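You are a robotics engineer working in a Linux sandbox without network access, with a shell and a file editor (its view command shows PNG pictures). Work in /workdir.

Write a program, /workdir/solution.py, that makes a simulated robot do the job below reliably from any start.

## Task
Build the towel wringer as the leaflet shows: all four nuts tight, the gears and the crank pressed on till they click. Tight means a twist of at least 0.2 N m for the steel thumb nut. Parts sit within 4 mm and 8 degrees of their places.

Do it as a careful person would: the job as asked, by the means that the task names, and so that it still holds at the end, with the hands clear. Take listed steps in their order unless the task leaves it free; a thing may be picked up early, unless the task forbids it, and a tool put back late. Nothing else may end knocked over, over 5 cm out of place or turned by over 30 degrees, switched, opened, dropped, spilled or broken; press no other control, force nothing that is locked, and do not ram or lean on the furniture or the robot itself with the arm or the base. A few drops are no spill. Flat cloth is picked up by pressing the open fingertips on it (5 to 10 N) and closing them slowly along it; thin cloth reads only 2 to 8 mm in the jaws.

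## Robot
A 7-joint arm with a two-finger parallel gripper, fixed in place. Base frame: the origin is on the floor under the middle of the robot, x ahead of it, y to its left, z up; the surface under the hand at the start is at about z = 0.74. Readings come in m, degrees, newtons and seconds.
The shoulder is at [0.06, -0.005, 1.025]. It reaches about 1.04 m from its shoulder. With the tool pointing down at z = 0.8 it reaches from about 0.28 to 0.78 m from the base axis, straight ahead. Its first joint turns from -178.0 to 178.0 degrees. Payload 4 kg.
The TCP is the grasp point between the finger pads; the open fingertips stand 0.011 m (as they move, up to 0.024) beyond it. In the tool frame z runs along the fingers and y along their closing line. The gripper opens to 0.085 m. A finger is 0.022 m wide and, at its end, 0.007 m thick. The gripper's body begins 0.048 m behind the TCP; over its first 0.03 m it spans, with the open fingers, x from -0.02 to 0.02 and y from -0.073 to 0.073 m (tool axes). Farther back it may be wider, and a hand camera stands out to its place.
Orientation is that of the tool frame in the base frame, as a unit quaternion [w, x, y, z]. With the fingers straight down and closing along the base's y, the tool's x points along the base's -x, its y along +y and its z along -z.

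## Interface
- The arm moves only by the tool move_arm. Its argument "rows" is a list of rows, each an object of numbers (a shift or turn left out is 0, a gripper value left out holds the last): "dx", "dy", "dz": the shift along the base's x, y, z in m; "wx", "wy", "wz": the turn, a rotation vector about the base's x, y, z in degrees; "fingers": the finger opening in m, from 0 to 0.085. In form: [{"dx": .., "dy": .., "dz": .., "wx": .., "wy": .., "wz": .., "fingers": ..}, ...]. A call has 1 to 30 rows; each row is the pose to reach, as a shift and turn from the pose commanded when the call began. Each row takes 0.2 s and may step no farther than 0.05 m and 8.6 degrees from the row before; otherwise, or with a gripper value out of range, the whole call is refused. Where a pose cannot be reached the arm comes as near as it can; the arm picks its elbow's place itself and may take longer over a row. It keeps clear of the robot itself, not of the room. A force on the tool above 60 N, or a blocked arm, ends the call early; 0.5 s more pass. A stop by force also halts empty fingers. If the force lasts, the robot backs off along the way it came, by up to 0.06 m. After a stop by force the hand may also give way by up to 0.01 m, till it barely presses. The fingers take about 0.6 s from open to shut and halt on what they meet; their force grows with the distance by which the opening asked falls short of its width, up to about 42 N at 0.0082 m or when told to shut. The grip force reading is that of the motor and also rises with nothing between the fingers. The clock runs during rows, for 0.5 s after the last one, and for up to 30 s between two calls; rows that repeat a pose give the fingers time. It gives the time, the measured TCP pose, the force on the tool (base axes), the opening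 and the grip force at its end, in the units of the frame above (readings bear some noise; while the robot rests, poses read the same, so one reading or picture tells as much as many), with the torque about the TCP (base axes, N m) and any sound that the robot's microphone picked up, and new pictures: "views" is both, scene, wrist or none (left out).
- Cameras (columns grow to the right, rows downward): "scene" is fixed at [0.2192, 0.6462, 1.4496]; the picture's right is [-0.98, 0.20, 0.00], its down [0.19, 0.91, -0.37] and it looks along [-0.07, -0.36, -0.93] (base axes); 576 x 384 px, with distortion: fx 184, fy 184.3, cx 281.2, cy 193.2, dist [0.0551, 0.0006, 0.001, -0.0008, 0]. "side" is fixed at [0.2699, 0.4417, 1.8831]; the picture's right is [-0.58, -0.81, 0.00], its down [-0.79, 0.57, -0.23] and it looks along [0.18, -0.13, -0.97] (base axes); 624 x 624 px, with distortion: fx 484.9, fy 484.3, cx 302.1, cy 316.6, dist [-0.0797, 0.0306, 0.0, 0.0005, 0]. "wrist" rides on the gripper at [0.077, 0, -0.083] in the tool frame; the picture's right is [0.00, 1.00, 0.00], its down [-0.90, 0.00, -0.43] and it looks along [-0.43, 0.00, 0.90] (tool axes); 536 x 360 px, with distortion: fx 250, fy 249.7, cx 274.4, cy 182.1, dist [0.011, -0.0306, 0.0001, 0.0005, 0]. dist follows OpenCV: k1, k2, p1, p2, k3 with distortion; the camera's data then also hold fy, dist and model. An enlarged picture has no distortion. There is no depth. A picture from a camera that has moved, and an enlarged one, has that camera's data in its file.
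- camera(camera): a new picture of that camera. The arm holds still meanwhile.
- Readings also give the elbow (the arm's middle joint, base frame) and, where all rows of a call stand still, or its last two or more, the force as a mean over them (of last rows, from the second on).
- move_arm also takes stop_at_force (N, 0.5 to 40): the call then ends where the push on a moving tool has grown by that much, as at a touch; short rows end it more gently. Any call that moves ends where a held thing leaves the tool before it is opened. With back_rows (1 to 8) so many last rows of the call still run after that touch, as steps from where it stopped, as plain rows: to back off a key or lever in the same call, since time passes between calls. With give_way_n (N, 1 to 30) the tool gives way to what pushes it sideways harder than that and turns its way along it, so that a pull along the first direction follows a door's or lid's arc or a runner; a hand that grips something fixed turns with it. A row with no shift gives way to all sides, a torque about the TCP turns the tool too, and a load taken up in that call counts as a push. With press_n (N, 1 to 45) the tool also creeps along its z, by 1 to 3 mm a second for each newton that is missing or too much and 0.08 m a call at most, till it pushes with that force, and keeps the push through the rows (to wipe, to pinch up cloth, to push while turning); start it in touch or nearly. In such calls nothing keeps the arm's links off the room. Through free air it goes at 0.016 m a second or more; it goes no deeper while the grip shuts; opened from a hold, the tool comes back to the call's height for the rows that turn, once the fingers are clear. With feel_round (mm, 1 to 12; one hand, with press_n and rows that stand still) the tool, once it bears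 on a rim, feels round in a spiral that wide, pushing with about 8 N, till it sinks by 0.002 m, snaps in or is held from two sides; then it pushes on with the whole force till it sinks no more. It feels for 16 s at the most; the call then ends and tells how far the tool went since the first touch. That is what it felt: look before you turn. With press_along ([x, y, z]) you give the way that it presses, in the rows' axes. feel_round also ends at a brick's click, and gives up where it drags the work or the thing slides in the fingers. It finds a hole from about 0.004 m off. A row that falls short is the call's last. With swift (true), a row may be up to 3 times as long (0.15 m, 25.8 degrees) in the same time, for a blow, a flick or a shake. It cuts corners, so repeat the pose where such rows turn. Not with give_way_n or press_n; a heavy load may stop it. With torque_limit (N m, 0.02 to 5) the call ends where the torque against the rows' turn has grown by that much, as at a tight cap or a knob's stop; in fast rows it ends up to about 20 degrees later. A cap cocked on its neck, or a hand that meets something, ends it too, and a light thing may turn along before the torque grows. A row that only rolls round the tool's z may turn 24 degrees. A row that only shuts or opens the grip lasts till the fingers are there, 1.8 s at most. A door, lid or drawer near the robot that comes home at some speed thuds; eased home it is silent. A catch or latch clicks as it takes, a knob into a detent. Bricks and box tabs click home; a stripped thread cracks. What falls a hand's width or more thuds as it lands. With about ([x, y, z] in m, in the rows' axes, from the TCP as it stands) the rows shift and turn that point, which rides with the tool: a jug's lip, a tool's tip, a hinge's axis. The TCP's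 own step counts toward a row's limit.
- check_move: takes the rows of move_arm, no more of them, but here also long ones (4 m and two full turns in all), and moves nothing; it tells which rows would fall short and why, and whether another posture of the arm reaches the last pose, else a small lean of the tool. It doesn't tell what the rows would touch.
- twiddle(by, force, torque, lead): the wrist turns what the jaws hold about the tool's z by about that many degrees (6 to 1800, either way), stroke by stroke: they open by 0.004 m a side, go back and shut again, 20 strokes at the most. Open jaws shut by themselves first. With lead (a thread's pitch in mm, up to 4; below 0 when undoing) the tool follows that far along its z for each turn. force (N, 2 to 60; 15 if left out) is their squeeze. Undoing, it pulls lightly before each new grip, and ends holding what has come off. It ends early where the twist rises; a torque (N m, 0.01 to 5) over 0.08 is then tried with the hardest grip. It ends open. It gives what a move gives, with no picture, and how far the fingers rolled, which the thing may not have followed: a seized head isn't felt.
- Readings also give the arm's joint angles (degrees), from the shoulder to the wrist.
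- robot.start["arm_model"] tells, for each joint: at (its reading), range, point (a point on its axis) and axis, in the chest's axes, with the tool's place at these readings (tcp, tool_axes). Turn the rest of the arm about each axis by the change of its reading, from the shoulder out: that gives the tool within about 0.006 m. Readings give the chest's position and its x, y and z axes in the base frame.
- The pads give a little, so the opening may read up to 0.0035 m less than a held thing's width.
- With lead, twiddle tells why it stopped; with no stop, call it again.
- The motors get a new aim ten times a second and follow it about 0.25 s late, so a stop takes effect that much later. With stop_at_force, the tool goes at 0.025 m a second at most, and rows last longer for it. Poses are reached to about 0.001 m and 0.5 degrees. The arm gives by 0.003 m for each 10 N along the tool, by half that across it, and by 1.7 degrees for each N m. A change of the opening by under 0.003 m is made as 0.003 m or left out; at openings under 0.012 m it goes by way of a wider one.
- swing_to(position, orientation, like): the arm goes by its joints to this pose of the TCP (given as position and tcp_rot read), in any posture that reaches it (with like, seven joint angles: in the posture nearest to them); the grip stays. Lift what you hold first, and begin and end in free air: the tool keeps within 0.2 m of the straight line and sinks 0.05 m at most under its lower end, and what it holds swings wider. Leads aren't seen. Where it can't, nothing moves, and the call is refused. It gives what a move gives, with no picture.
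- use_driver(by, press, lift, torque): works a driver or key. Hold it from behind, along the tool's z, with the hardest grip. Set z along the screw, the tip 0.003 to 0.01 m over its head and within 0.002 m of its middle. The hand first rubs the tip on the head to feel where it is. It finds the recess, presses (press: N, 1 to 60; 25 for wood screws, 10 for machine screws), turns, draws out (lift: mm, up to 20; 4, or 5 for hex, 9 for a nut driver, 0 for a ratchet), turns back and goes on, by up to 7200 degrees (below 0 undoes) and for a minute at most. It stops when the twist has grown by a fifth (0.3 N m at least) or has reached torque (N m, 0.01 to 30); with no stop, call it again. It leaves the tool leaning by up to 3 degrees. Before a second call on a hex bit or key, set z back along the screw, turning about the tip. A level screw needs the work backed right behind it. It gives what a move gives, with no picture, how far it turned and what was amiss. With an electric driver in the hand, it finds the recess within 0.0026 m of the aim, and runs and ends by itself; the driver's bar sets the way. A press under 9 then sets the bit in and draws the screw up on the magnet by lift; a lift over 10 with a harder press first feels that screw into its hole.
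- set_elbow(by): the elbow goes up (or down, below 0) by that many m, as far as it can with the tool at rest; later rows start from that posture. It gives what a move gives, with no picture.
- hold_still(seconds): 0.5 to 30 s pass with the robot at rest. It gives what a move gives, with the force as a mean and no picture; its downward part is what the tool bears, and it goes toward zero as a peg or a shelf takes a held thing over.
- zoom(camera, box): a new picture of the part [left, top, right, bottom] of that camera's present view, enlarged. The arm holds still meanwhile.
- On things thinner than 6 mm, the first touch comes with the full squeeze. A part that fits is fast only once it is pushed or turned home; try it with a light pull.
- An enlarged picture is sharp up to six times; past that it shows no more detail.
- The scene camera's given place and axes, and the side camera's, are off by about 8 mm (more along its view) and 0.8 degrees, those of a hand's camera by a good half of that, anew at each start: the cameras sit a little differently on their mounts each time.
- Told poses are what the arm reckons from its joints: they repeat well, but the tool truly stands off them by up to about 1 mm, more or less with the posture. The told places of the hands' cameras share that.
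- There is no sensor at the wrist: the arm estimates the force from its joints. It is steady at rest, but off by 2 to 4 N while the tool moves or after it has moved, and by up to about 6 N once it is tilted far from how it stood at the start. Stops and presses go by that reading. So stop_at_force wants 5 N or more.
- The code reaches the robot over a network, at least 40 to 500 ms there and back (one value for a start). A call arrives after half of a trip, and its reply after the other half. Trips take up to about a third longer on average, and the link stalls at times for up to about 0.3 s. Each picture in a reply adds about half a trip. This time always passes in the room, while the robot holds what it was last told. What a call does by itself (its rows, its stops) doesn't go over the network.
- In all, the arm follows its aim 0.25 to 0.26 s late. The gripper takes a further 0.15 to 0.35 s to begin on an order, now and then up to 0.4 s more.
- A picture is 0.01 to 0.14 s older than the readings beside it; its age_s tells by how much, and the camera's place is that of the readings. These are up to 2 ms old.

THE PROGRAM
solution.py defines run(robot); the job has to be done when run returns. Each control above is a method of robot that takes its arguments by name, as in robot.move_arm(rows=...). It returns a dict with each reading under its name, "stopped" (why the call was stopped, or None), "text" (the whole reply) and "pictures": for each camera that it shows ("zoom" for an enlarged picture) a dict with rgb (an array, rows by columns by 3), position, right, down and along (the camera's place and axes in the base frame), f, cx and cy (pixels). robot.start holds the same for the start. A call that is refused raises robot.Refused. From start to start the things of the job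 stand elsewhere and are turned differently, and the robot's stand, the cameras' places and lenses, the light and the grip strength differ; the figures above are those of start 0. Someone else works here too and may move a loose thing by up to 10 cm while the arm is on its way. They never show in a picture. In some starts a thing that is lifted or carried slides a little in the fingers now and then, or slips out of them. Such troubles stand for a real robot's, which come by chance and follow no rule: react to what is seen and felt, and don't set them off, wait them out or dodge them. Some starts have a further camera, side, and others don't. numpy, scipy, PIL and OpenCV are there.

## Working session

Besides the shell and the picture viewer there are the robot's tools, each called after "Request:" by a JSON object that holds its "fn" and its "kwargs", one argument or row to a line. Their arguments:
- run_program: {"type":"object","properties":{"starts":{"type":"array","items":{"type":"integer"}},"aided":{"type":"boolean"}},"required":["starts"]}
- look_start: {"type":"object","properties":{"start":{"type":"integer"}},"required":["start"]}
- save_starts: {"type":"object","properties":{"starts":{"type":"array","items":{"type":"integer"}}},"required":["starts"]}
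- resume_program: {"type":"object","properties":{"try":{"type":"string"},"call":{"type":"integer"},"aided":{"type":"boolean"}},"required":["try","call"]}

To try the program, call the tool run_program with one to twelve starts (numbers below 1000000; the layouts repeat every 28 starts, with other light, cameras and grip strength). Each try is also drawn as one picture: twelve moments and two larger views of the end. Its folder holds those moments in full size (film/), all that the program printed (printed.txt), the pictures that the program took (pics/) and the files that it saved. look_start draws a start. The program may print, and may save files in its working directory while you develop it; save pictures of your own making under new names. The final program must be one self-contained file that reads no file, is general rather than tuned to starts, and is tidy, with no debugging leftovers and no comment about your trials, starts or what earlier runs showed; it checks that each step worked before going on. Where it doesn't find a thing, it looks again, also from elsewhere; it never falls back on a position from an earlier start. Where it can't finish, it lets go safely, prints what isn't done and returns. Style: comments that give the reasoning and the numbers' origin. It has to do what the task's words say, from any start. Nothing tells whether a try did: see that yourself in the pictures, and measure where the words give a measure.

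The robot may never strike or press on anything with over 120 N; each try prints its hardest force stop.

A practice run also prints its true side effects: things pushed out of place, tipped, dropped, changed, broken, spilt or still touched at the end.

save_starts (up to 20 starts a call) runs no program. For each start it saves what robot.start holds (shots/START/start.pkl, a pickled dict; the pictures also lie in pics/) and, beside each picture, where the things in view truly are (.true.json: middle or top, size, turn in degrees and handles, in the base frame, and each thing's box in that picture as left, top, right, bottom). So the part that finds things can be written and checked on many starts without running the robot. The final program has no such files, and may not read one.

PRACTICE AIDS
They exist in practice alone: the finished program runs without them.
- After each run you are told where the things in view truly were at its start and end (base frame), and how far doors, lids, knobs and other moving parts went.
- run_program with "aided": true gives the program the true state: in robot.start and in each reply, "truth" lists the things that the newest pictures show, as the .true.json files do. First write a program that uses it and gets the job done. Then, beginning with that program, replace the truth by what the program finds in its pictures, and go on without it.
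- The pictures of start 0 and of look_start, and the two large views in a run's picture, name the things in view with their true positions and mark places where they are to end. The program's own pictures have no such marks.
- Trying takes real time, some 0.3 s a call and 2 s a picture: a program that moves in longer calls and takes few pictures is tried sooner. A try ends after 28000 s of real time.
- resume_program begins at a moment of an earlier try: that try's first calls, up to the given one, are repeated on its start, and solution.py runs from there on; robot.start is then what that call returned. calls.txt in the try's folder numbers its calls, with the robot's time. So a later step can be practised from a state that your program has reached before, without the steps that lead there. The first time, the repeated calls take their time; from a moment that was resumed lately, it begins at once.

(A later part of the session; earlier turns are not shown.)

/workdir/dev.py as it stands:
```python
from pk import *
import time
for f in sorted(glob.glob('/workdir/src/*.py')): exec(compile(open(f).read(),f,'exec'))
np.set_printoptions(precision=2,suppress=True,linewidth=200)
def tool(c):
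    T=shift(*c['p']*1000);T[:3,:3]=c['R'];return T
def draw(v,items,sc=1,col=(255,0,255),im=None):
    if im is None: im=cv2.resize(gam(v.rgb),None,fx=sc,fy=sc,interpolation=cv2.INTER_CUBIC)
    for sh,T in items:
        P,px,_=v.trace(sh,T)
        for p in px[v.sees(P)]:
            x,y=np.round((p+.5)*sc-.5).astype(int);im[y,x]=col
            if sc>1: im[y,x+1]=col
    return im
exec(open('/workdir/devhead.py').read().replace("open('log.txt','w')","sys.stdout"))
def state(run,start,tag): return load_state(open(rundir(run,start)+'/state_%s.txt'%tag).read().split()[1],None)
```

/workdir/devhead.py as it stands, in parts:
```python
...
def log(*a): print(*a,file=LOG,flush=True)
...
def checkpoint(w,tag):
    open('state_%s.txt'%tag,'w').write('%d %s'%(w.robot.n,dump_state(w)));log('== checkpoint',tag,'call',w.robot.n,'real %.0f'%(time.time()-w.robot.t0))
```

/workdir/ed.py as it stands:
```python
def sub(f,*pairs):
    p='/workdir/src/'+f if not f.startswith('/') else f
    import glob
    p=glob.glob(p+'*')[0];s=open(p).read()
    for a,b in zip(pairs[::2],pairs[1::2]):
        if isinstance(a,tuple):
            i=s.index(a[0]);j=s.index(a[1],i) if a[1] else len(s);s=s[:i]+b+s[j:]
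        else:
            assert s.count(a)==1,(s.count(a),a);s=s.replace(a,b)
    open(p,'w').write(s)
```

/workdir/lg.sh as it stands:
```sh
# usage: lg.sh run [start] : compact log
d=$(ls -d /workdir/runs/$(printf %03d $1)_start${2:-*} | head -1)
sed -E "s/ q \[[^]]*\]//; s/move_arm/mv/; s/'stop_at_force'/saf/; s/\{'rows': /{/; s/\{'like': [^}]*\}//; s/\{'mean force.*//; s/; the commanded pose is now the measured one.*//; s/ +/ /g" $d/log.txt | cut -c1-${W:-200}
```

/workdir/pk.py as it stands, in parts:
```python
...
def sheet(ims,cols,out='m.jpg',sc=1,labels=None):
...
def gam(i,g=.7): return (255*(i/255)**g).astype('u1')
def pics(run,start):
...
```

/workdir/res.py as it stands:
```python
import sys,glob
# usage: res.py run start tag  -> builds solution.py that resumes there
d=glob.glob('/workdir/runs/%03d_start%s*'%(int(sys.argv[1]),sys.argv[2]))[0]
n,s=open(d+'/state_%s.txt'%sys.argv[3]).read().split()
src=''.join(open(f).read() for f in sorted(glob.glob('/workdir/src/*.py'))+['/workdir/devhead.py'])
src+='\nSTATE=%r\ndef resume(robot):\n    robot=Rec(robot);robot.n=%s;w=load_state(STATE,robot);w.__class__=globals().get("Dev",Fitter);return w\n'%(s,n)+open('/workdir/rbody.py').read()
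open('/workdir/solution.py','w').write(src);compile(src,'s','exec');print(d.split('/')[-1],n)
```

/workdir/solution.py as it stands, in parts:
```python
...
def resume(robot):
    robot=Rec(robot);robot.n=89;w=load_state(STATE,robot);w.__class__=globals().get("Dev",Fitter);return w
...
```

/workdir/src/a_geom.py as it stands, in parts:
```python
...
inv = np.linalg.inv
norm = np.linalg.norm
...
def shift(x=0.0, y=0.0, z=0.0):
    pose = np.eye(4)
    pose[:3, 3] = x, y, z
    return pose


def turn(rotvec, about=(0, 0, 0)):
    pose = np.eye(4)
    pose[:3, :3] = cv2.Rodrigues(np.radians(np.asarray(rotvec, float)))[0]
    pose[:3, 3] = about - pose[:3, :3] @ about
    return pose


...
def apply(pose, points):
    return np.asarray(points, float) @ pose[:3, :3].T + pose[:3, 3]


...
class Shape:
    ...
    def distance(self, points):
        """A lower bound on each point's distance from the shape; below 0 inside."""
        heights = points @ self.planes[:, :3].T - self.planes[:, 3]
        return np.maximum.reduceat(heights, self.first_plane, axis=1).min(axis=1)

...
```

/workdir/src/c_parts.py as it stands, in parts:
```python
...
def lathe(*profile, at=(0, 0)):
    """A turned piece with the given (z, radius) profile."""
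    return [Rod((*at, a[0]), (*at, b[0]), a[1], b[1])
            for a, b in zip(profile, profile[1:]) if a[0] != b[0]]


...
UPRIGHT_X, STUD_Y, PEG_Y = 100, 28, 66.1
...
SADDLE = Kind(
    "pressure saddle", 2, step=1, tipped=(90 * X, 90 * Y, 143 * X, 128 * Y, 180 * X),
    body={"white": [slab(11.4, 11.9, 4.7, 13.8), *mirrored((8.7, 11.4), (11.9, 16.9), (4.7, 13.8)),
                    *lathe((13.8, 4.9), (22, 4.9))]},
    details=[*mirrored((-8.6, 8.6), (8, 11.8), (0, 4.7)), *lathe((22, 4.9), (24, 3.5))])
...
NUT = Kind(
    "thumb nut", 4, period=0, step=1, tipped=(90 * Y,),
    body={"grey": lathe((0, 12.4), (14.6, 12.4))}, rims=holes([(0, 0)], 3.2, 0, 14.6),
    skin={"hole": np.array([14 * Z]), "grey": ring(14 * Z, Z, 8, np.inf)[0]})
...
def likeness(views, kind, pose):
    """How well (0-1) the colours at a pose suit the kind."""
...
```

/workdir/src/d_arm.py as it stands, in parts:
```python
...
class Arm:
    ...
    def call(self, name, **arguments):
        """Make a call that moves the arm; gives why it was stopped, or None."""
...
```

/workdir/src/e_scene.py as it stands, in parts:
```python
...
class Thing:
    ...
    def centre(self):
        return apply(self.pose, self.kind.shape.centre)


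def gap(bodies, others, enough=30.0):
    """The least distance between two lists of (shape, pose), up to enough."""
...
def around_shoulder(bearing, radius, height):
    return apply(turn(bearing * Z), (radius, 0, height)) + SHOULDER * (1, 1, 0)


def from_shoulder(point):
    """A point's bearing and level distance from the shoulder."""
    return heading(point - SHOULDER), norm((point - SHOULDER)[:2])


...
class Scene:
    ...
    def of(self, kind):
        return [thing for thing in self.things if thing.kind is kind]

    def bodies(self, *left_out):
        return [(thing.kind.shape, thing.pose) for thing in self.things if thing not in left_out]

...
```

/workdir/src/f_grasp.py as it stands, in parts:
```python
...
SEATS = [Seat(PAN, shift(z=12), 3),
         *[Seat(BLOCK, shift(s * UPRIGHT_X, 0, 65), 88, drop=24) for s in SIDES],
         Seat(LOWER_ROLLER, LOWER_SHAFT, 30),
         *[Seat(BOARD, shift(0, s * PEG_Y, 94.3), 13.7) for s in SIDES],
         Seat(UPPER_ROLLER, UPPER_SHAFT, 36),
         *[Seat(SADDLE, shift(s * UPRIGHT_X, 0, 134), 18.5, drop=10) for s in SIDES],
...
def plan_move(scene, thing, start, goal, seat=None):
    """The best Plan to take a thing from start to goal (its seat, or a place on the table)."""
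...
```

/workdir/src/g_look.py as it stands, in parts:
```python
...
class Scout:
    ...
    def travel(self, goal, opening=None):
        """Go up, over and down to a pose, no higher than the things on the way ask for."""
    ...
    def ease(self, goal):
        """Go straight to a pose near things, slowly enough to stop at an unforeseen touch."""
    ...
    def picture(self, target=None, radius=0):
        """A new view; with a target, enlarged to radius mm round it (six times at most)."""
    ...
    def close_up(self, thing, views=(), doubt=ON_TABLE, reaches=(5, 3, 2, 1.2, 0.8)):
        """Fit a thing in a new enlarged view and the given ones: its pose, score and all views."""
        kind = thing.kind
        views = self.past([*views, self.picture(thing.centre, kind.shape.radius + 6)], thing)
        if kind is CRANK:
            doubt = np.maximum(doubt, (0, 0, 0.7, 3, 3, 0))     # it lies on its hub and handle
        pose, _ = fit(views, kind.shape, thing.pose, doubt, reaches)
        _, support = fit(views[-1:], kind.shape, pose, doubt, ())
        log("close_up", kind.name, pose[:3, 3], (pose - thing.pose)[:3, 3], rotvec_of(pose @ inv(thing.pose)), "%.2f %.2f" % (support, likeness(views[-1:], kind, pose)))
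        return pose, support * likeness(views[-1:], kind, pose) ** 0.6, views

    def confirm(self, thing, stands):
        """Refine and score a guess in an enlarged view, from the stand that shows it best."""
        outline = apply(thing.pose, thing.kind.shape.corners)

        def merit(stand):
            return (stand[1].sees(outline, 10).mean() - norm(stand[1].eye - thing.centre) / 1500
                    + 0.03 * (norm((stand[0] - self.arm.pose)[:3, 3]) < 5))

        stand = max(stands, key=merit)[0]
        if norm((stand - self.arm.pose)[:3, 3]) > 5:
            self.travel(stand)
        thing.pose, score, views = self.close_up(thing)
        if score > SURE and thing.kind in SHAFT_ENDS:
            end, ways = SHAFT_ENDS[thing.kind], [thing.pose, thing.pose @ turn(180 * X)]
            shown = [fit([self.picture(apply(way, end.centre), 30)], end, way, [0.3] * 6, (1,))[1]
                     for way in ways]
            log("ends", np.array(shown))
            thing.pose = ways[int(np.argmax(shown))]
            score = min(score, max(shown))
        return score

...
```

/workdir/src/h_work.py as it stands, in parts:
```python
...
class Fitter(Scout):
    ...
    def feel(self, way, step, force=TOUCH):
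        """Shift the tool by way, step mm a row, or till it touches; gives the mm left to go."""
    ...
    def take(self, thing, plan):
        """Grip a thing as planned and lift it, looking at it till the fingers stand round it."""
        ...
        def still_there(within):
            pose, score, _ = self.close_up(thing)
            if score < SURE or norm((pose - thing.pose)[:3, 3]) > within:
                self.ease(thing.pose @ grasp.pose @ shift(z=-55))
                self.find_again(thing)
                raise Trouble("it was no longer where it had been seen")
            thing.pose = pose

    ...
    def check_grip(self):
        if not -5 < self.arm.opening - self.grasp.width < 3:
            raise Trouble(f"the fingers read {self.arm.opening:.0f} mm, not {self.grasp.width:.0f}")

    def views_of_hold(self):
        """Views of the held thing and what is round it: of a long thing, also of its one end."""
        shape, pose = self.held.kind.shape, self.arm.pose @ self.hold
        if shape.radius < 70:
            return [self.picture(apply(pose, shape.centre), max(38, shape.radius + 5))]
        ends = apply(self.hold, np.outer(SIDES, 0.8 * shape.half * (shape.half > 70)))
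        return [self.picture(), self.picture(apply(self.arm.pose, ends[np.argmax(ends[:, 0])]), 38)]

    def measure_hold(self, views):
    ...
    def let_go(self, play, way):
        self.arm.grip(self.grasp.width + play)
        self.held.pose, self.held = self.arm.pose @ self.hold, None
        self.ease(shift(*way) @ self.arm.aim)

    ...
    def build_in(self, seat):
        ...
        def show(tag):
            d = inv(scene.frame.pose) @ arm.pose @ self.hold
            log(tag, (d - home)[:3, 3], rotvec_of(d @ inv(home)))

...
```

```bash
cd /workdir && cat >> src/f_grasp.py <<'E'


def free_spots(scene, thing):
    """Spots in easy reach with the most room round them. Amid the kit, there is surely table."""
    spots = [around_shoulder(bearing, radius, scene.table)
             for bearing in range(-120, 121, 4) for radius in range(400, 641, 30)]
    spots = np.array([spot for spot in spots
                      if cv2.pointPolygonTest(scene.extent, tuple(spot[:2]), True) > 15])
    room = np.min([shape.distance(apply(inv(pose), spots + height * Z)) - height / 2
                   for shape, pose in scene.bodies(thing) + scene.fixtures for height in (5, 90)], 0)
    merit = np.minimum(room, thing.kind.shape.radius + 50) - norm(spots - thing.centre, axis=1) / 25
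    chosen = []
    for spot in spots[np.argsort(-merit)]:
        if all(norm(spot - other) > 55 for other in chosen):
            chosen.append(spot)
    return chosen[:5]


def stopovers(scene, thing, rests):
    """Poses in which a thing can be put down, the handiest first."""
    kind = thing.kind
    for spot, rest in itertools.product(free_spots(scene, thing), rests):
        period = (kind.period or 1) if abs(rest[2, 2]) > 0.99 else 360
        for yaw in range(0, period, 45):
            pose = (shift(*spot) @ turn((from_shoulder(spot)[0] + yaw) * Z)
                    @ shift(*-apply(rest, kind.shape.centre)[:2]) @ rest)
            if gap([(kind.shape, pose)], scene.bodies(thing) + scene.fixtures) > 12:
                yield pose


def plan_stopover(scene, thing, seat):
    """A Plan that puts a thing down where it can be gripped anew for its seat, or None."""
    goal, rests = scene.frame.pose @ seat.pose, thing.kind.rests
    for pose in stopovers(scene, thing, rests[:len(thing.kind.laid)][::-1]):
        plan = plan_move(scene, thing, thing.pose, pose)
        if plan and plan_move(scene, thing, pose, goal, seat):
            return plan
    # What lies on its head is turned over in two goes, by way of its side.
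    for pose in stopovers(scene, thing, [rest for rest in rests if abs(rest[2, 2]) < 0.1]):
        plan = thing.pose[2, 2] < -0.3 and plan_move(scene, thing, thing.pose, pose)
        if plan:
            return plan
    return None
E
python - <<'E'
from ed import sub
sub('e_',"        self.frame = None\n","        self.frame = None\n        self.extent = None      # the outline of where the kit lay at first\n")
sub('c_',"(5, 5, 1, 0.01, 0.01, 8)","ON_TABLE",
"def scan(view","ON_TABLE = (5, 5, 0.01, 0.01, 0.01, 8)     # doubt about the pose of a thing that lies there\n\n\ndef scan(view")
sub('c_',"PAN, SADDLE, NUT)\n\n\nON_TABLE","PAN, SADDLE, NUT)\n\nON_TABLE")
sub('g_',("ON_TABLE = (5","BUMP ="),"")
sub('h_',("        plans = [(plan_move","        goal, play, drop = plan.place"),'''        while True:
            loose = [thing for thing in scene.of(seat.kind) if thing.built_in is None]
            plans = [(plan_move(scene, thing, thing.pose, scene.frame.pose @ seat.pose, seat), thing)
                     for thing in loose]
            plans = [item for item in plans if item[0]]
            if plans:
                break
            plan = plan_stopover(scene, loose[0], seat)
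            log("stopover", plan.cost, plan.place[0][:3, 3])
            self.take(loose[0], plan)
            self.put_down(*plan.place[:2])
        plan, thing = min(plans, key=lambda item: item[0].cost)
''',
"    def inspect(",'''    def put_down(self, pose, play):
        """Set the held thing on the table."""
        thing = self.held
        self.travel(shift(z=30) @ pose @ inv(self.hold))
        self.check_grip()
        self.measure_hold(self.views_of_hold())
        self.ease(shift(z=5) @ pose @ inv(self.hold))
        self.feel(-5.5 * Z, 1)
        self.let_go(play, -50 * self.arm.aim[:3, 2])
        thing.pose = pose
        thing.pose = self.close_up(thing)[0]

    def inspect(''')
E
cat > rbody.py <<'E'
def run(robot):
    w=resume(robot)
    w.scene.extent=cv2.convexHull(np.float32([t.centre[:2] for t in w.scene.things]+[(545,-446)]))
    try:
        for i in range(2,12):
            for k in range(3):
                try: w.build_in(SEATS[i]);break
                except Trouble as e:
                    log('TROUBLE',e)
                    if w.held: raise
            checkpoint(w,'s%d'%i)
    except Exception: log(traceback.format_exc())
E
python res.py 17 26 s1
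```

```text
017_start26 145
```

Request:
{"fn": "resume_program", "kwargs": {
  "try": "017_start26",
  "call": 145,
  "aided": true
}}

```text
start 26: the program ran to its end; ended at 1043 s after 321 calls; force stops 0; side effects: none; picture: runs/018_start26/film.png
truly, at the start (base frame, m): wringer frame middle [0.503, 0.093, 0.841], turned -92.0 degrees; drip pan middle [0.352, 0.093, 0.751], turned -87.0 degrees; bearing block middle [0.546, -0.446, 0.753], turned -106.0 degrees; pressure saddle middle [0.331, -0.244, 0.752], turned -72.0 degrees; coil spring middle [0.485, -0.069, 0.753], turned 155.0 degrees; bearing block middle [0.412, -0.097, 0.753], turned 33.0 degrees; pressure saddle middle [0.475, -0.403, 0.752], turned -67.0 degrees; coil spring middle [0.307, -0.387, 0.753], turned -80.0 degrees; lower roller middle [0.35, 0.385, 0.768], turned 161.0 degrees; upper roller middle [0.429, 0.367, 0.768], turned 160.0 degrees; feed board middle [0.537, 0.37, 0.762], turned -90.0 degrees; feed board middle [0.613, 0.37, 0.762], turned -90.0 degrees; bridge middle [0.645, -0.269, 0.762], turned -94.0 degrees; steel thumb nut middle [0.555, -0.139, 0.747], turned 75.0 degrees; steel thumb nut middle [0.459, -0.187, 0.747], turned 35.0 degrees; steel thumb nut middle [0.315, -0.045, 0.747], turned 164.0 degrees
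truly, at the end (base frame, m): wringer frame middle [0.503, 0.093, 0.841], turned -92.0 degrees; drip pan middle [0.503, 0.093, 0.763], turned 88.0 degrees; bearing block middle [0.507, 0.193, 0.818], turned -92.0 degrees; pressure saddle middle [0.499, -0.008, 0.89], turned -92.0 degrees; coil spring middle [0.5, -0.008, 0.905], turned -169.0 degrees; bearing block middle [0.499, -0.008, 0.818], turned 88.0 degrees; pressure saddle middle [0.507, 0.193, 0.89], turned -92.0 degrees; coil spring middle [0.508, 0.193, 0.905], turned -81.0 degrees; lower roller middle [0.504, 0.107, 0.823], turned -2.0 degrees; upper roller middle [0.502, 0.098, 0.866], turned -2.0 degrees; feed board middle [0.438, 0.096, 0.839], turned -92.0 degrees; feed board middle [0.569, 0.091, 0.839], turned 88.0 degrees; bridge middle [0.503, 0.093, 0.924], turned 88.0 degrees; steel thumb nut middle [0.555, -0.139, 0.747], turned 75.0 degrees; steel thumb nut middle [0.459, -0.187, 0.747], turned 35.0 degrees; steel thumb nut middle [0.315, -0.045, 0.747], turned 164.0 degrees
```

```bash
cd /workdir && sh lg.sh 18 | grep -v '^ #' | grep -v -e 'hold loose' -e '^feel \[0. 0. 8' -e '^hover' | tail -n +24 | cut -c1-130
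```

```text
hold tight [-0.18 0.23 0. ] [ 0.06 -0.01 0.03] 0.76
hold tight [-0.11 -0.3 -0. ] [-0.1 -0.72 -0.05] 0.74
frame [-0.4 0.43 0. ] [ 0. -0. -0.2] 0.66
hold tight [ 0.35 0.14 -0. ] [-0.09 -0.22 -0.05] 0.75
frame [ 0.21 -0.1 0. ] [-0. -0. 0.] 0.67
start [-0.22 -0.18 91.21] [-0.08 0. -0.1 ]
feel [-0. 0. -8.] left 0.9
feel [ -0.01 0.01 -63.91] left -0.0
feel [-0. 0. -3.11] left 0.2
down [ 0.38 -0.27 16.21] [-0.08 0. -0.1 ]
close_up bearing block [498.15 -9.19 805.54] [-0.23 -1.11 0.25] [-0.17 -0.18 0.02] 0.73 0.73
== checkpoint s2 call 206 real 105
plan lower roller 0.9 [350.48 382.9 767.91] [-14.8 0. 0.39] [0.98 0. 0.17] 14 0
close_up lower roller [355.58 397.53 767.9 ] [-0.11 0.57 0. ] [-0. 0. -0.02] 0.71 0.80
feel [ -2.12 -5.71 -34.47] left 0.5
close_up lower roller [355.74 397.66 767.9 ] [0.16 0.13 0. ] [ 0. -0. 0.03] 0.52 0.64
gripped lower roller 44.0 [ 0.62 -0.34 0.8 ]
hold tight [-0.19 0.49 -0. ] [ 0.02 -0. 0.09] 0.58
hold tight [ 0.41 -0.35 -0. ] [-0.03 0.52 -0.16] 0.60
frame [-0.37 -0.41 -0. ] [-0. -0. -0.01] 0.65
hold tight [ 0.07 -0.09 -0. ] [ 0.02 -0.35 0.13] 0.58
frame [-0.06 -0.04 -0. ] [ 0. -0. 0.03] 0.61
start [ 0.35 0.22 33.26] [ 0.21 -0.05 -0.05]
feel [-0. 0. -8.] left -0.4
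feel [ -0. 0. -20.66] left -0.3
feel [-0. 0. -5.56] left 1.1
down [ 0.19 -0.43 -0.03] [ 0.05 0.28 -0.14]
close_up lower roller [501.75 91.55 824.14] [-0.5 0.19 1.84] [-0.3 0.01 0.02] 0.77 0.81
== checkpoint s3 call 235 real 157
plan feed board 0.5 [537.15 367.33 762.3 ] [-2.44 0. 17.82] [ 0.17 0. -0.98] 14 0
close_up feed board [537.2 366.85 758.3 ] [ 0.05 -0.48 0. ] [ 0. -0. -0.08] 0.76 0.97
feel [ -0.04 -6.07 -34.47] left -0.0
close_up feed board [537.44 369.45 758.3 ] [0.24 2.6 0. ] [ 0. -0. 0.] 0.73 1.00
candidate feed board 0.80 [537. 368.34 762.3 ]
close_up feed board [536.85 368.32 758.3 ] [-0.15 -0.02 0. ] [-0. -0. -0.11] 0.79 1.00
TROUBLE it was no longer where it had been seen
plan feed board 0.4 [536.85 368.32 762.3 ] [-2.44 0. 17.82] [ 0.17 0. -0.98] 14 0
close_up feed board [537.41 368.33 758.3 ] [0.56 0.01 0. ] [-0. -0. -0.04] 0.77 0.96
feel [ -0.01 -6.08 -34.47] left 0.1
close_up feed board [537.4 369.39 758.3 ] [-0.01 1.06 0. ] [ 0. -0. -0.01] 0.74 1.00
gripped feed board 44.0 [1.58 0.06 0.31]
hold tight [-0.31 0.13 -0. ] [-0.12 0.47 -0.28] 0.69
hold tight [-0.66 -0.29 -0. ] [ 0.01 -0.68 0.04] 0.71
frame [0.58 0.14 0. ] [-0. 0. 0.2] 0.52
hold tight [-0.8 -0.03 -0. ] [-0. 0.11 0.08] 0.70
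frame [ 0.02 -0.2 0. ] [-0. 0. 0.07] 0.50
start [ 0.44 0.07 17.3 ] [ 0.02 0. -0.02]
feel [-0. 0. -8.] left 0.3
feel [-0. 0. -5.2] left -0.4
feel [-0. 0. -4.8] left 1.9
down [-0.06 0. 0.8 ] [-0.15 0. -0.17]
close_up feed board [437.15 94.21 835.52] [0.34 0.1 0.91] [-0.02 -0.04 -0.09] 0.83 1.00
== checkpoint s4 call 277 real 228
plan feed board 0.4 [612.63 368.4 762.3 ] [-2.44 0. 17.82] [ 0.17 0. -0.98] 14 0
close_up feed board [613.11 368.97 758.3 ] [0.49 0.58 0. ] [ 0. 0. -0.03] 0.74 1.00
feel [ 0.01 6.02 -34.48] left 0.5
close_up feed board [613.21 368.34 758.3 ] [ 0.1 -0.62 0. ] [-0. -0. 0.] 0.73 1.00
gripped feed board 44.0 [ 0.54 0.25 -0.41]
hold tight [ 0.25 -0.09 0. ] [ 0.05 -0.17 0.05] 0.64
hold tight [-1.75 0.39 -0. ] [-0.09 0.48 -0.01] 0.72
frame [-0.67 -0.05 0. ] [-0. 0. -0.32] 0.52
hold tight [ 0.45 -0.24 -0. ] [-0.01 -0.21 -0.04] 0.71
frame [ 0.28 -0.12 -0. ] [-0. 0. -0.05] 0.48
start [-0.36 -0.11 16.3 ] [-0.14 0.13 -0.14]
feel [-0. 0. -8.] left -0.0
feel [-0. 0. -4.61] left 0.3
feel [-0. 0. -5.8] left 2.6
down [-0.15 -0.21 0.8 ] [-0.13 0.13 -0.06]
close_up feed board [568.44 89.22 836.59] [-0.1 0.28 2.01] [ 0.14 0.17 -0.1 ] 0.83 1.00
== checkpoint s5 call 306 real 287
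plan upper roller 0.9 [428.68 363.55 767.9 ] [-14.8 0. -2.61] [0.98 0. 0.17] 14 0
close_up upper roller [430.54 370.2 767.9 ] [-0.04 1.49 -0. ] [-0. 0. -0.26] 0.69 0.99
feel [ -2.13 -5.68 -34.47] left -0.4
close_up upper roller [430.67 370.06 767.9 ] [ 0.13 -0.14 -0. ] [-0. 0. 0.03] 0.56 0.98
gripped upper roller 44.0 [ 0.18 -0.37 0.48]
hold tight [-0.23 0.28 -0. ] [-0.01 0.14 -0.08] 0.59
hold tight [ 0.53 -0.41 -0. ] [-0.02 0.43 -0.1 ] 0.47
frame [-0.13 -0.48 0. ] [ 0. -0. 0.16] 0.56
hold tight [-0.23 -0.03 -0. ] [-0. 0.04 -0.01] 0.51
frame [-0.03 0.13 0. ] [ 0. -0. -0.02] 0.53
start [-0.26 0.29 38.91] [-0.32 0.13 -0.2 ]
feel [-0. 0. -8.] left 0.3
feel [ -0. 0. -27.31] left 0.1
feel [-0. 0. -5.32] left 1.9
down [ 0.02 -0.17 0.2 ] [ 0.16 0.3 -0.16]
close_up upper roller [501.73 91.77 867.5 ] [-0.63 0.26 1.2 ] [-0.48 0.02 -0.14] 0.66 0.99
== checkpoint s6 call 335 real 335
plan pressure saddle 0.8 [ 473.43 -402.23 752.3 ] [ 0. 0. 31.35] [ 0. 0. -1.] 14 8
close_up pressure saddle [ 474.01 -403.35 740.3 ] [ 0.58 -1.14 0. ] [ 0. 0. -0.02] 0.67 0.75
feel [ -0. 0.03 -35. ] left 0.0
close_up pressure saddle [ 473.8 -403.47 740.3 ] [-0.21 -0.12 0. ] [-0. 0. 0.07] 0.67 0.29
gripped pressure saddle 22.8 [-0.19 0.66 0.35]
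hold tight [-0.03 -0.04 -0. ] [-0.07 -0.15 0.18] 0.58
hold tight [-0.19 -0. -0. ] [-0.06 -0.11 -0.01] 0.66
frame [ 0.03 -0.04 0. ] [-0. 0. 0.01] 0.68
hold tight [ 0.03 0.03 -0. ] [-0.19 -0.16 0.07] 0.65
frame [-0.26 0.01 0. ] [-0. -0. 0.02] 0.66
start [-0.35 -0.32 22.39] [-0.28 0.2 -0.06]
feel [-0. 0. -8.] left -0.1
feel [-0. 0. -1.59] left 0.8
feel [-0. 0. -4.89] left 0.4
down [ 0.14 -0.01 7.59] [-0.28 0.2 -0.06]
close_up pressure saddle [506.69 190.93 878.15] [ 0.37 -0.46 3.84] [ 0. 0.97 -0.31] 0.63 0.97
== checkpoint s7 call 362 real 379
plan pressure saddle 1.4 [ 330.04 -242.9 752.3 ] [ 0. 0. 31.35] [ 0. 0. -1.] 14 8
close_up pressure saddle [ 330.16 -243.4 740.3 ] [ 0.12 -0.52 0. ] [0. 0. 0.18] 0.68 0.64
feel [ -0. 0.02 -35. ] left 0.0
close_up pressure saddle [ 330.24 -243.77 740.3 ] [ 0.08 -0.36 0. ] [-0. 0. 0.13] 0.70 0.27
gripped pressure saddle 22.8 [-0.14 0.33 0.35]
hold tight [-0.35 -0.17 -0. ] [-0.11 -0.03 0.15] 0.61
hold tight [ 0.27 0.1 -0. ] [-0.02 -0.11 -0.25] 0.68
frame [0.16 0.39 0. ] [ 0. 0. -0.03] 0.68
hold tight [-0.41 0.42 -0. ] [-0.05 -0.24 0.01] 0.64
frame [-0.14 -0.37 0. ] [ 0. -0. -0.01] 0.67
start [ 0.12 0.12 21.21] [-0.07 -0.28 -0.13]
feel [-0. 0. -8.] left -0.3
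feel [-0. 0. -1.11] left -0.4
feel [-0. 0. -3.91] left -0.0
down [ 0.02 -0.08 8.41] [-0.07 -0.28 -0.13]
close_up pressure saddle [498.28 -8.37 878.17] [0.21 0.04 3.88] [ 0.37 0.52 -0.01] 0.67 0.97
== checkpoint s8 call 388 real 416
plan spring 0.3 [ 306.06 -385.77 752.3 ] [ 0. 0. 34.25] [ 0. 0. -1.] 14 0
close_up spring [ 305.35 -386.64 739.3 ] [-0.67 -0.84 -0. ] [ 0. 0. -0.31] 0.75 0.69
feel [ -0.1 -0.06 -35. ] left 0.4
close_up spring [ 305.23 -386.91 739.3 ] [-0.12 -0.27 0. ] [-0. 0. -0.27] 0.70 0.49
gripped spring 17.6 [-0.1 0.24 0.55]
hold tight [-0.26 0.04 -0. ] [ 0.13 -1.25 0. ] 0.65
hold tight [ 0.17 -0.08 -0. ] [ 0.14 -0.38 0. ] 0.63
frame [-0.2 0.05 0. ] [-0. 0. 0.03] 0.67
hold tight [0.23 0. 0. ] [-0.28 -0.74 -0.01] 0.54
frame [ 0.13 -0.18 0. ] [-0. 0. -0.01] 0.65
start [ 0.13 0.22 13.91] [ 0.07 -0.03 -0.02]
feel [-0. 0. -8.] left 0.1
feel [-0. 0. -1.51] left 0.6
feel [-0. 0. -6.01] left 5.9
down [0.53 0.2 3.81] [ 0.19 -0.03 -0.02]
close_up spring [507.4 191.49 884.88] [ 1. 0.21 -2.22] [ 0.25 0.05 -0. ] 0.68 0.52
== checkpoint s9 call 411 real 453
plan spring 0.6 [483.81 -69.12 752.3 ] [ 0. -5.5 33.52] [ 0. 0.26 -0.97] 14 0
close_up spring [483.87 -68.49 739.3 ] [ 0.09 0.62 -0. ] [ 0. 0. -0.08] 0.70 0.56
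feel [ -5.88 6.97 -33.79] left 0.1
close_up spring [483.83 -68.49 739.3 ] [-0.04 0. -0. ] [ 0. 0. -0.14] 0.67 0.43
gripped spring 16.8 [ 0.31 -0.08 0.44]
hold tight [-0.33 0.03 0. ] [ 0.05 -2.09 -0.01] 0.57
hold tight [ 0.2 -0.09 0. ] [ 0.27 -0.35 -0.06] 0.58
frame [0.21 0.51 0. ] [ 0. 0. -0.02] 0.71
hold tight [ 0.48 -0.13 0. ] [ 0.28 0.01 -0.06] 0.57
frame [ 0.16 -0.01 0. ] [ 0. -0. -0.07] 0.70
start [ 0.28 -0.84 13.98] [-0.16 0.08 -0.05]
feel [-0. 0. -8.] left -0.3
feel [-0. 0. -1.08] left 0.4
feel [-0. 0. -6.18] left 6.1
down [0.2 0.42 4.19] [-0.06 -0.03 -0.17]
close_up spring [498.07 -8.38 889.21] [-0.38 -0.33 2.11] [ 0.29 -0.12 -0. ] 0.72 0.53
== checkpoint s10 call 437 real 494
plan bridge 0.3 [ 642.89 -269.76 762.3 ] [ 2.68 0. 19.2 ] [-0.17 0. -0.98] 14 0
close_up bridge [ 643.82 -269.73 758.3 ] [0.93 0.03 0. ] [0. 0. 0.02] 0.79 0.93
feel [ 0.43 6.08 -34.47] left 0.2
close_up bridge [ 643.84 -270.03 758.3 ] [ 0.02 -0.3 0. ] [-0. 0. 0.01] 0.64 0.90
gripped bridge 32.099999999999994 [ 0.31 -0.48 0.66]
hold tight [ 0.52 -0.19 -0. ] [-0.18 0.38 -0.21] 0.75
hold tight [0.03 0.21 0. ] [-0.01 -0.31 0.01] 0.77
frame [0.11 0.13 0. ] [ 0. -0. -0.02] 0.35
hold tight [ 0.21 0.09 -0. ] [-0.21 0.63 -0.01] 0.79
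frame [-0.05 -0.25 0. ] [ 0. -0. -0.06] 0.35
start [-0.1 -0.06 24.59] [0.12 0.12 0.24]
feel [-0. 0. -8.] left 0.6
feel [ -0. 0. -13.49] left -0.4
feel [-0. 0. -4.49] left 0.9
down [ 0.21 -0.1 -0.22] [-0.04 -0.22 0.18]
close_up bridge [502.69 91.33 919.28] [-0.14 -0.41 -1.02] [-0.23 0.05 0.11] 0.63 1.00
== checkpoint s11 call 466 real 537
```

```bash
cd /workdir && python - <<'E'
from ed import sub
sub('f_',"shift(z=82) @ turn(90 * Y), shift(z=126)","shift(z=82.5) @ turn(90 * Y), shift(z=126.5)",
"s * PEG_Y, 94.3), 13.7","s * PEG_Y, 95), 13","0, 134), 18.5, drop=10","0, 138), 15, drop=10","0, 146.8), 10.2","0, 152), 10")
sub('c_','"spring", 2, period=0, step=1,','"spring", 2, period=0, step=1, raised=1,')
E
cat > rbody.py <<'E'
class Dev(Fitter):
    def finish(self,seat,show):
        a=self.arm
        self.picture(self.held.centre,40)
        for k in range(5):
            a.call('twiddle',by=1800,lead=1.0,torque=0.3,force=15)
            log(a.reply['text']);show('tw')
            self.picture(self.held.centre,40)
            if a.reply['stopped'] or 'tight' in a.reply['text']:break
def run(robot):
    w=resume(robot)
    try:
        for i in range(12,13):
            w.build_in(SEATS[i])
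            checkpoint(w,'s%d'%i)
    except Exception: log(traceback.format_exc())
E
python res.py 18 26 s11
```

```text
018_start26 466
```

Request:
{"fn": "resume_program", "kwargs": {
  "try": "018_start26",
  "call": 466,
  "aided": true
}}

```text
start 26: the program ran to its end; ended at 1071 s after 12 calls; force stops 0; side effects: none; picture: runs/019_start26/film.png
truly, at the start (base frame, m): wringer frame middle [0.503, 0.093, 0.841], turned -92.0 degrees; drip pan middle [0.352, 0.093, 0.751], turned -87.0 degrees; bearing block middle [0.546, -0.446, 0.753], turned -106.0 degrees; pressure saddle middle [0.331, -0.244, 0.752], turned -72.0 degrees; coil spring middle [0.485, -0.069, 0.753], turned 155.0 degrees; bearing block middle [0.412, -0.097, 0.753], turned 33.0 degrees; pressure saddle middle [0.475, -0.403, 0.752], turned -67.0 degrees; coil spring middle [0.307, -0.387, 0.753], turned -80.0 degrees; lower roller middle [0.35, 0.385, 0.768], turned 161.0 degrees; upper roller middle [0.429, 0.367, 0.768], turned 160.0 degrees; feed board middle [0.537, 0.37, 0.762], turned -90.0 degrees; feed board middle [0.613, 0.37, 0.762], turned -90.0 degrees; bridge middle [0.645, -0.269, 0.762], turned -94.0 degrees; steel thumb nut middle [0.555, -0.139, 0.747], turned 75.0 degrees; steel thumb nut middle [0.459, -0.187, 0.747], turned 35.0 degrees; steel thumb nut middle [0.315, -0.045, 0.747], turned 164.0 degrees
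truly, at the end (base frame, m): wringer frame middle [0.503, 0.093, 0.841], turned -92.0 degrees; drip pan middle [0.503, 0.093, 0.763], turned 88.0 degrees; bearing block middle [0.507, 0.193, 0.818], turned -92.0 degrees; pressure saddle middle [0.499, -0.008, 0.89], turned -92.0 degrees; coil spring middle [0.5, -0.008, 0.905], turned -169.0 degrees; bearing block middle [0.499, -0.008, 0.818], turned 88.0 degrees; pressure saddle middle [0.507, 0.193, 0.89], turned -92.0 degrees; coil spring middle [0.508, 0.193, 0.905], turned -81.0 degrees; lower roller middle [0.504, 0.107, 0.823], turned -2.0 degrees; upper roller middle [0.502, 0.098, 0.866], turned -2.0 degrees; feed board middle [0.438, 0.096, 0.839], turned -92.0 degrees; feed board middle [0.569, 0.091, 0.839], turned 88.0 degrees; bridge middle [0.503, 0.093, 0.924], turned 88.0 degrees; steel thumb nut middle [0.555, -0.139, 0.747], turned 75.0 degrees; steel thumb nut middle [0.459, -0.187, 0.747], turned 35.0 degrees; steel thumb nut middle [0.315, -0.045, 0.747], turned 164.0 degrees
```

```bash
cd /workdir && sh lg.sh 19 | tail -24; cat > t.py <<'E'
from dev import *
P=pics(19,26)
sheet([gam(p['rgb']) for p in P],2)
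E
python t.py
```

```text
close_up thumb nut [ 449.78 -350.81 740.3 ] [-0.44 -0.07 -0. ] [-0. 0. -0.03] 0.68 0.00
 #472 mv {5, saf: 15} t 1056.5 [ 449.9 -350.7 823.1] F [-0.8, -1.3, -1.2] w 40.5 0.2 
 #473 swing_to t 1059.7 [ 444.4 -259. 1073.6] F [0.1, -2.1, -1.8] w 40.5 0.1 
 #474 mv {1} t 1061.7 [ 444.7 -259.1 1073.6] F [0.0, -2.1, -1.7] w 85.3 0.0 
 #475 camera pic 2
 #476 mv {10, saf: 15} t 1068.7 [ 358.7 -355.3 1073.7] F [-0.5, 0.6, -0.4] w 85.3 0.0 
 #477 camera pic 3
candidate thumb nut 0.50 [ 450.31 -349.51 747.6 ]
 #478 zoom pic 4
close_up thumb nut [ 450.54 -350.03 740.3 ] [ 0.23 -0.52 -0. ] [-0. 0. 0.] 0.65 1.00
Traceback (most recent call last):
 File "solution.py", line 1598, in run
 w.build_in(SEATS[i])
 ~~~~~~~~~~^^^^^^^^^^
 File "solution.py", line 1501, in build_in
 self.take(thing, plan)
 ~~~~~~~~~^^^^^^^^^^^^^
 File "solution.py", line 1396, in take
 still_there(2.5)
 ~~~~~~~~~~~^^^^^
 File "solution.py", line 1388, in still_there
 raise Trouble("it was no longer where it had been seen")
<run_path>.Trouble: it was no longer where it had been seen
```

View /workdir/m.jpg

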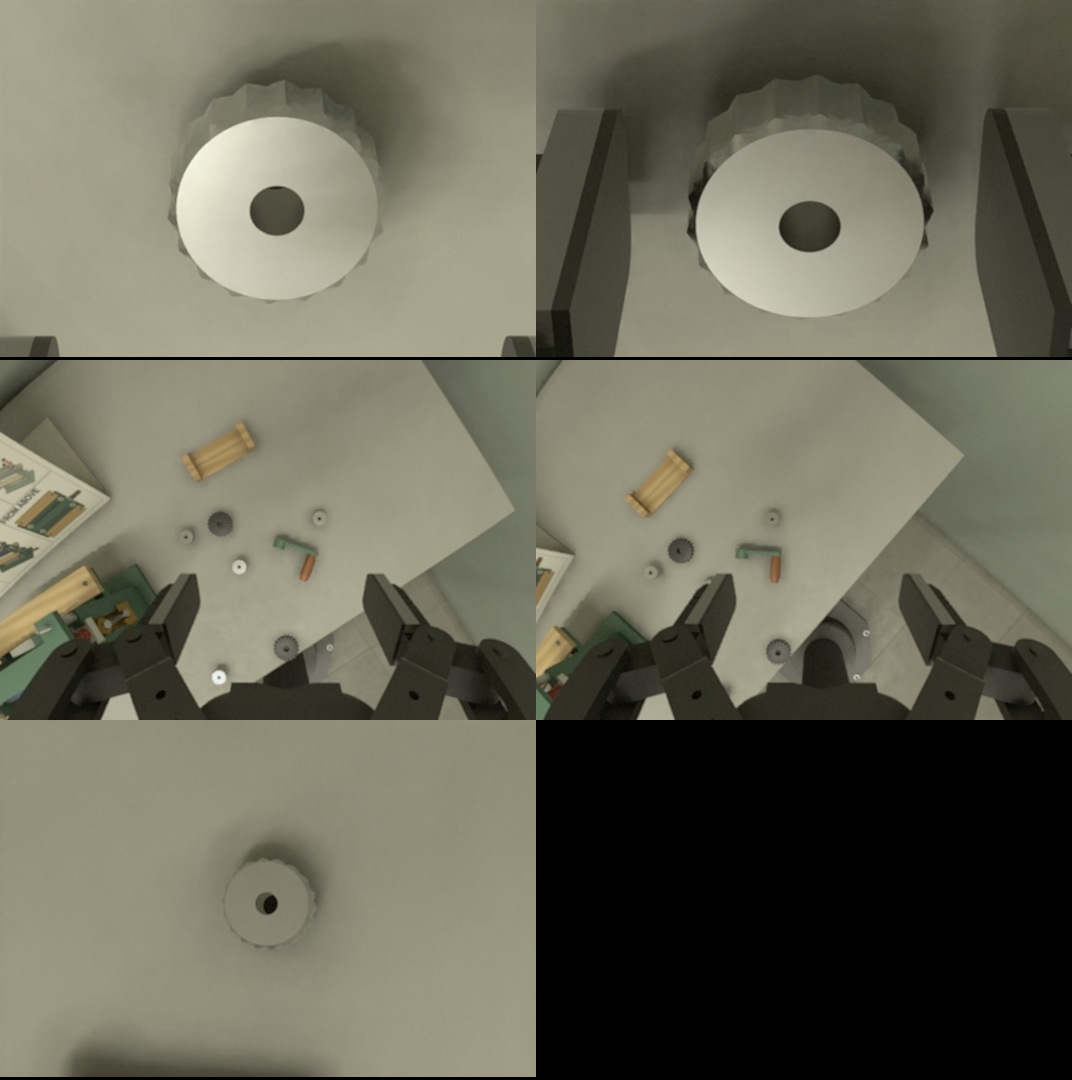

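```bash
cd /workdir && python - <<'E'
from ed import sub
sub('g_',"support * likeness(views[-1:], kind, pose) ** 0.6, views","support, views",
"""        thing.pose, score, views = self.close_up(thing)
""","""        thing.pose, support, views = self.close_up(thing)
        score = support * likeness(views, thing.kind, thing.pose) ** 0.6
""")
sub('c_','lathe((0, 12.4), (14.6, 12.4))','lathe((0, 12.4), (14.6, 11.9))')
sub('h_',"still_there(2.5)","still_there(2.5 + thing.kind.shape.radius / 60)")
E
python res.py 18 26 s11
```

```text
018_start26 466
```

Request:
{"fn": "resume_program", "kwargs": {
  "try": "018_start26",
  "call": 466,
  "aided": true
}}

```text
start 26: the program ran to its end; ended at 1295 s after 31 calls; force stops 0; side effects: none; picture: runs/020_start26/film.png
truly, at the start (base frame, m): wringer frame middle [0.503, 0.093, 0.841], turned -92.0 degrees; drip pan middle [0.352, 0.093, 0.751], turned -87.0 degrees; bearing block middle [0.546, -0.446, 0.753], turned -106.0 degrees; pressure saddle middle [0.331, -0.244, 0.752], turned -72.0 degrees; coil spring middle [0.485, -0.069, 0.753], turned 155.0 degrees; bearing block middle [0.412, -0.097, 0.753], turned 33.0 degrees; pressure saddle middle [0.475, -0.403, 0.752], turned -67.0 degrees; coil spring middle [0.307, -0.387, 0.753], turned -80.0 degrees; lower roller middle [0.35, 0.385, 0.768], turned 161.0 degrees; upper roller middle [0.429, 0.367, 0.768], turned 160.0 degrees; feed board middle [0.537, 0.37, 0.762], turned -90.0 degrees; feed board middle [0.613, 0.37, 0.762], turned -90.0 degrees; bridge middle [0.645, -0.269, 0.762], turned -94.0 degrees; steel thumb nut middle [0.555, -0.139, 0.747], turned 75.0 degrees; steel thumb nut middle [0.459, -0.187, 0.747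], turned 35.0 degrees; steel thumb nut middle [0.315, -0.045, 0.747], turned 164.0 degrees
truly, at the end (base frame, m): wringer frame middle [0.503, 0.093, 0.841], turned -92.0 degrees; drip pan middle [0.503, 0.093, 0.763], turned 88.0 degrees; pressure saddle middle [0.499, -0.008, 0.89], turned -92.0 degrees; coil spring middle [0.499, -0.008, 0.905], turned -169.0 degrees; bearing block middle [0.499, -0.008, 0.818], turned 88.0 degrees; pressure saddle middle [0.506, 0.193, 0.89], turned -92.0 degrees; lower roller middle [0.504, 0.107, 0.823], turned -2.0 degrees; upper roller middle [0.502, 0.098, 0.866], turned -2.0 degrees; feed board middle [0.437, 0.096, 0.839], turned -92.0 degrees; feed board middle [0.569, 0.091, 0.839], turned 88.0 degrees; bridge middle [0.503, 0.093, 0.924], turned 88.0 degrees; steel thumb nut middle [0.555, -0.139, 0.747], turned 75.0 degrees; steel thumb nut middle [0.459, -0.187, 0.747], turned 35.0 degrees; steel thumb nut middle [0.315, -0.045, 0.747], turned 164.0 degrees; steel thumb nut middle [0.479, 0.194, 0.935], turned -135.0 degrees; gear middle [0.541, -0.2, 0.745], turned -16.0 degrees
```

```bash
cd /workdir && W=420 sh lg.sh 20 | sed -n '/^start/,$p' | grep -v -e '^chest' -e '^elbow' -e '^joint' -e '^position' -e '^tcp' -e '^time' -e '^wrist' -e '^width' -e '^grasp'
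```

```text
start [ 0.22 -0.36 17.07] [-0.16 -0.09 -0.22]
 #483 mv {10, saf: 7} t 1075.2 [479. 193.2 970.6] F [-0.2, -0.2, 1.3] w 23.9 31.4 stopped in row 9: the force on the tool changed by as much as was asked; the commanded pose now lies on the row's line, as far along as the tool got {'stopped in row 9': "the force on the tool changed by as much as was asked; the commanded pose now lies on the row's line, as far along as the tool got"}
 #484 mv {6, saf: 7} t 1077.2 [479.1 193.2 970.6] F [-0.6, 0.0, 1.3] w 23.9 32.2 stopped in row 5: the force on the tool changed by as much as was asked; the commanded pose now lies on the row's line, as far along as the tool got {'stopped in row 5': "the force on the tool changed by as much as was asked; the commanded pose now lies on the row's line, as far along as the tool got"}
feel [-0. 0. -8.] left 4.8
caught [ 0.12 -0.36 13.77] [-0.16 -0.09 -0.22]
 #485 mv {3, 'press_n': 8, 'feel_round': 3, 'press_along': [-0.0, 0.0, -1.0]} t 1083.1 [476.5 192.6 962.2] F [0.5, 0.4, 1.9] w 23.9 32.1 stopped in row 3: it sank and bears again, or is held from two sides
felt [-0.7 1.98 5.38] [-0.62 0.13 -0.22]
 #486 mv {2, saf: 7} t 1084.4 [476.5 192.6 962.2] F [-0.1, 0.7, 3.7] w 23.9 31.9 
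feel [-0. 0. -1.38] left 1.4
 #487 mv {8, saf: 7} t 1086.4 [476.5 192.6 962.2] F [0.3, 1.1, 1.7] w 23.9 32.0 stopped in row 5: the force on the tool changed by as much as was asked; the commanded pose now lies on the row's line, as far along as the tool got {'stopped in row 5': "the force on the tool changed by as much as was asked; the commanded pose now lies on the row's line, as far along as the tool got"}
feel [-0. 0. -6.88] left 8.3
down [-0.65 1.92 5.38] [-0.73 0.01 -0.22]
 #488 zoom pic 5
 #489 twiddle {'by': 1800, 'lead': 1.0, 'torque': 0.3, 'force': 15} t 1153.3 [476.2 193.7 962.1] F [-0.5, 0.2, -1.3] w 36.0 0.1 
mean force: [-0.48, 0.16, -1.27]
torque: [-0.04, -0.16, -0.09]
fingers rolled: 910.0
strokes: 6
tw [ 0.11 -0.28 5.48] [ 1.72 11.74 170.08]
 #490 zoom pic 6
 #491 twiddle {'by': 1800, 'lead': 1.0, 'torque': 0.3, 'force': 15} t 1214.8 [476.6 193.6 963. ] F [1.6, -0.7, -0.2] w 37.2 0.1 
mean force: [1.61, -0.56, -0.28]
torque: [0.07, 0.07, 0.12]
fingers rolled: 720.0
strokes: 5
tw [-0.07 -0.56 6.36] [ 2.06 11.42 170.22]
 #492 zoom pic 7
 #493 twiddle {'by': 1800, 'lead': 1.0, 'torque': 0.3, 'force': 15} t 1288.7 [477.5 193. 963.7] F [-1.0, 0.2, -0.2] w 36.4 0.0 the twist at the wrist rose to the torque asked for 
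mean force: [-1.13, 0.09, -0.13]
torque: [-0.14, -0.26, -0.07]
fingers rolled: 541.0
strokes: 7
stopped: the twist at the wrist rose to the torque asked for
tw [-0.2 1.32 6.87] [ -0.17 -0.37 -22.19]
 #494 zoom pic 8
 #495 mv {1} t 1291.0 [477.5 193. 963.7] F [-1.1, 0.3, -0.2] w 33.2 0.0 
 #496 mv {4, saf: 15} t 1293.9 [ 477.2 192.4 1008.9] F [-2.0, 0.1, -1.3] w 33.2 0.1 
 #497 zoom pic 9
close_up thumb nut [479.46 192.12 932.6 ] [ 0.17 -0.76 4.28] [-0.06 0.65 0. ] 0.75 0.00
== checkpoint s12 call 497 real 381
```

```bash
cd /workdir && grep -A22 '#489' runs/020_start26/log.txt | cut -c1-300; cat > t.py <<'E'
from dev import *
P=pics(20,26)
sheet([gam(p['rgb']) for p in P[4:10]],3,sc=.8)
for p in P[4:]:
    print([ (t['centre'],t['yaw'],t['tilt'],t['foot_top_z']) for t in p['truth'] or [] if 'nut' in t['name'] and t['centre'][2]>.9])
E
python t.py
```

```text
  #489 twiddle {'by': 1800, 'lead': 1.0, 'torque': 0.3, 'force': 15} t 1153.3 [476.2 193.7 962.1] F [-0.5, 0.2, -1.3] w 36.0 0.1 q [74, 45, 85, 96, -45, 78, -175]  {'mean force': [-0.48, 0.16, -1.27], 'fingers rolled': 910.0, 'strokes': 6}
time_s: 1153.3
position: [0.4762, 0.1937, 0.9621]
tcp_rot: [0.035, 0.105, 0.994, -0.006]
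wrist_force: [-0.5, 0.2, -1.3]
mean force: [-0.48, 0.16, -1.27]
torque: [-0.04, -0.16, -0.09]
width: 0.036
grasp_force: 0.1
joint angles: [73.5, 44.7, 84.6, 95.9, -45.1, 77.8, -175.3]
elbow: [0.1559, 0.285, 1.3188]
chest position: [0.0002, 0.0001, 1.0249]
chest axes: [[1.0, 0.0, 0.0], [0.0, 1.0, 0.0], [0.0, 0.0, 1.0]]
fingers rolled: 910.0
strokes: 6
tw [ 0.11 -0.28  5.48] [  1.72  11.74 170.08]
  #490 zoom pic 6
  #491 twiddle {'by': 1800, 'lead': 1.0, 'torque': 0.3, 'force': 15} t 1214.8 [476.6 193.6 963. ] F [1.6, -0.7, -0.2] w 37.2 0.1 q [73, 45, 85, 96, -45, 78, -175]  {'mean force': [1.61, -0.56, -0.28], 'fingers rolled': 720.0, 'strokes': 5}
time_s: 1214.8
position: [0.4766, 0.1936, 0.963]
tcp_rot: [0.033, 0.104, 0.994, -0.008]
wrist_force: [1.6, -0.7, -0.2]
mean force: [1.61, -0.56, -0.28]
[([0.481, 0.193, 0.954], -115.0, 3, [0.946, 0.963])]
[([0.479, 0.194, 0.941], -116.0, 0, [0.934, 0.949])]
[([0.479, 0.194, 0.939], 56.0, 0, [0.931, 0.946])]
[([0.479, 0.194, 0.937], 56.0, 0, [0.929, 0.944])]
[([0.479, 0.194, 0.935], -135.0, 0, [0.928, 0.943])]
[([0.479, 0.194, 0.935], -135.0, 0, [0.928, 0.943])]
```

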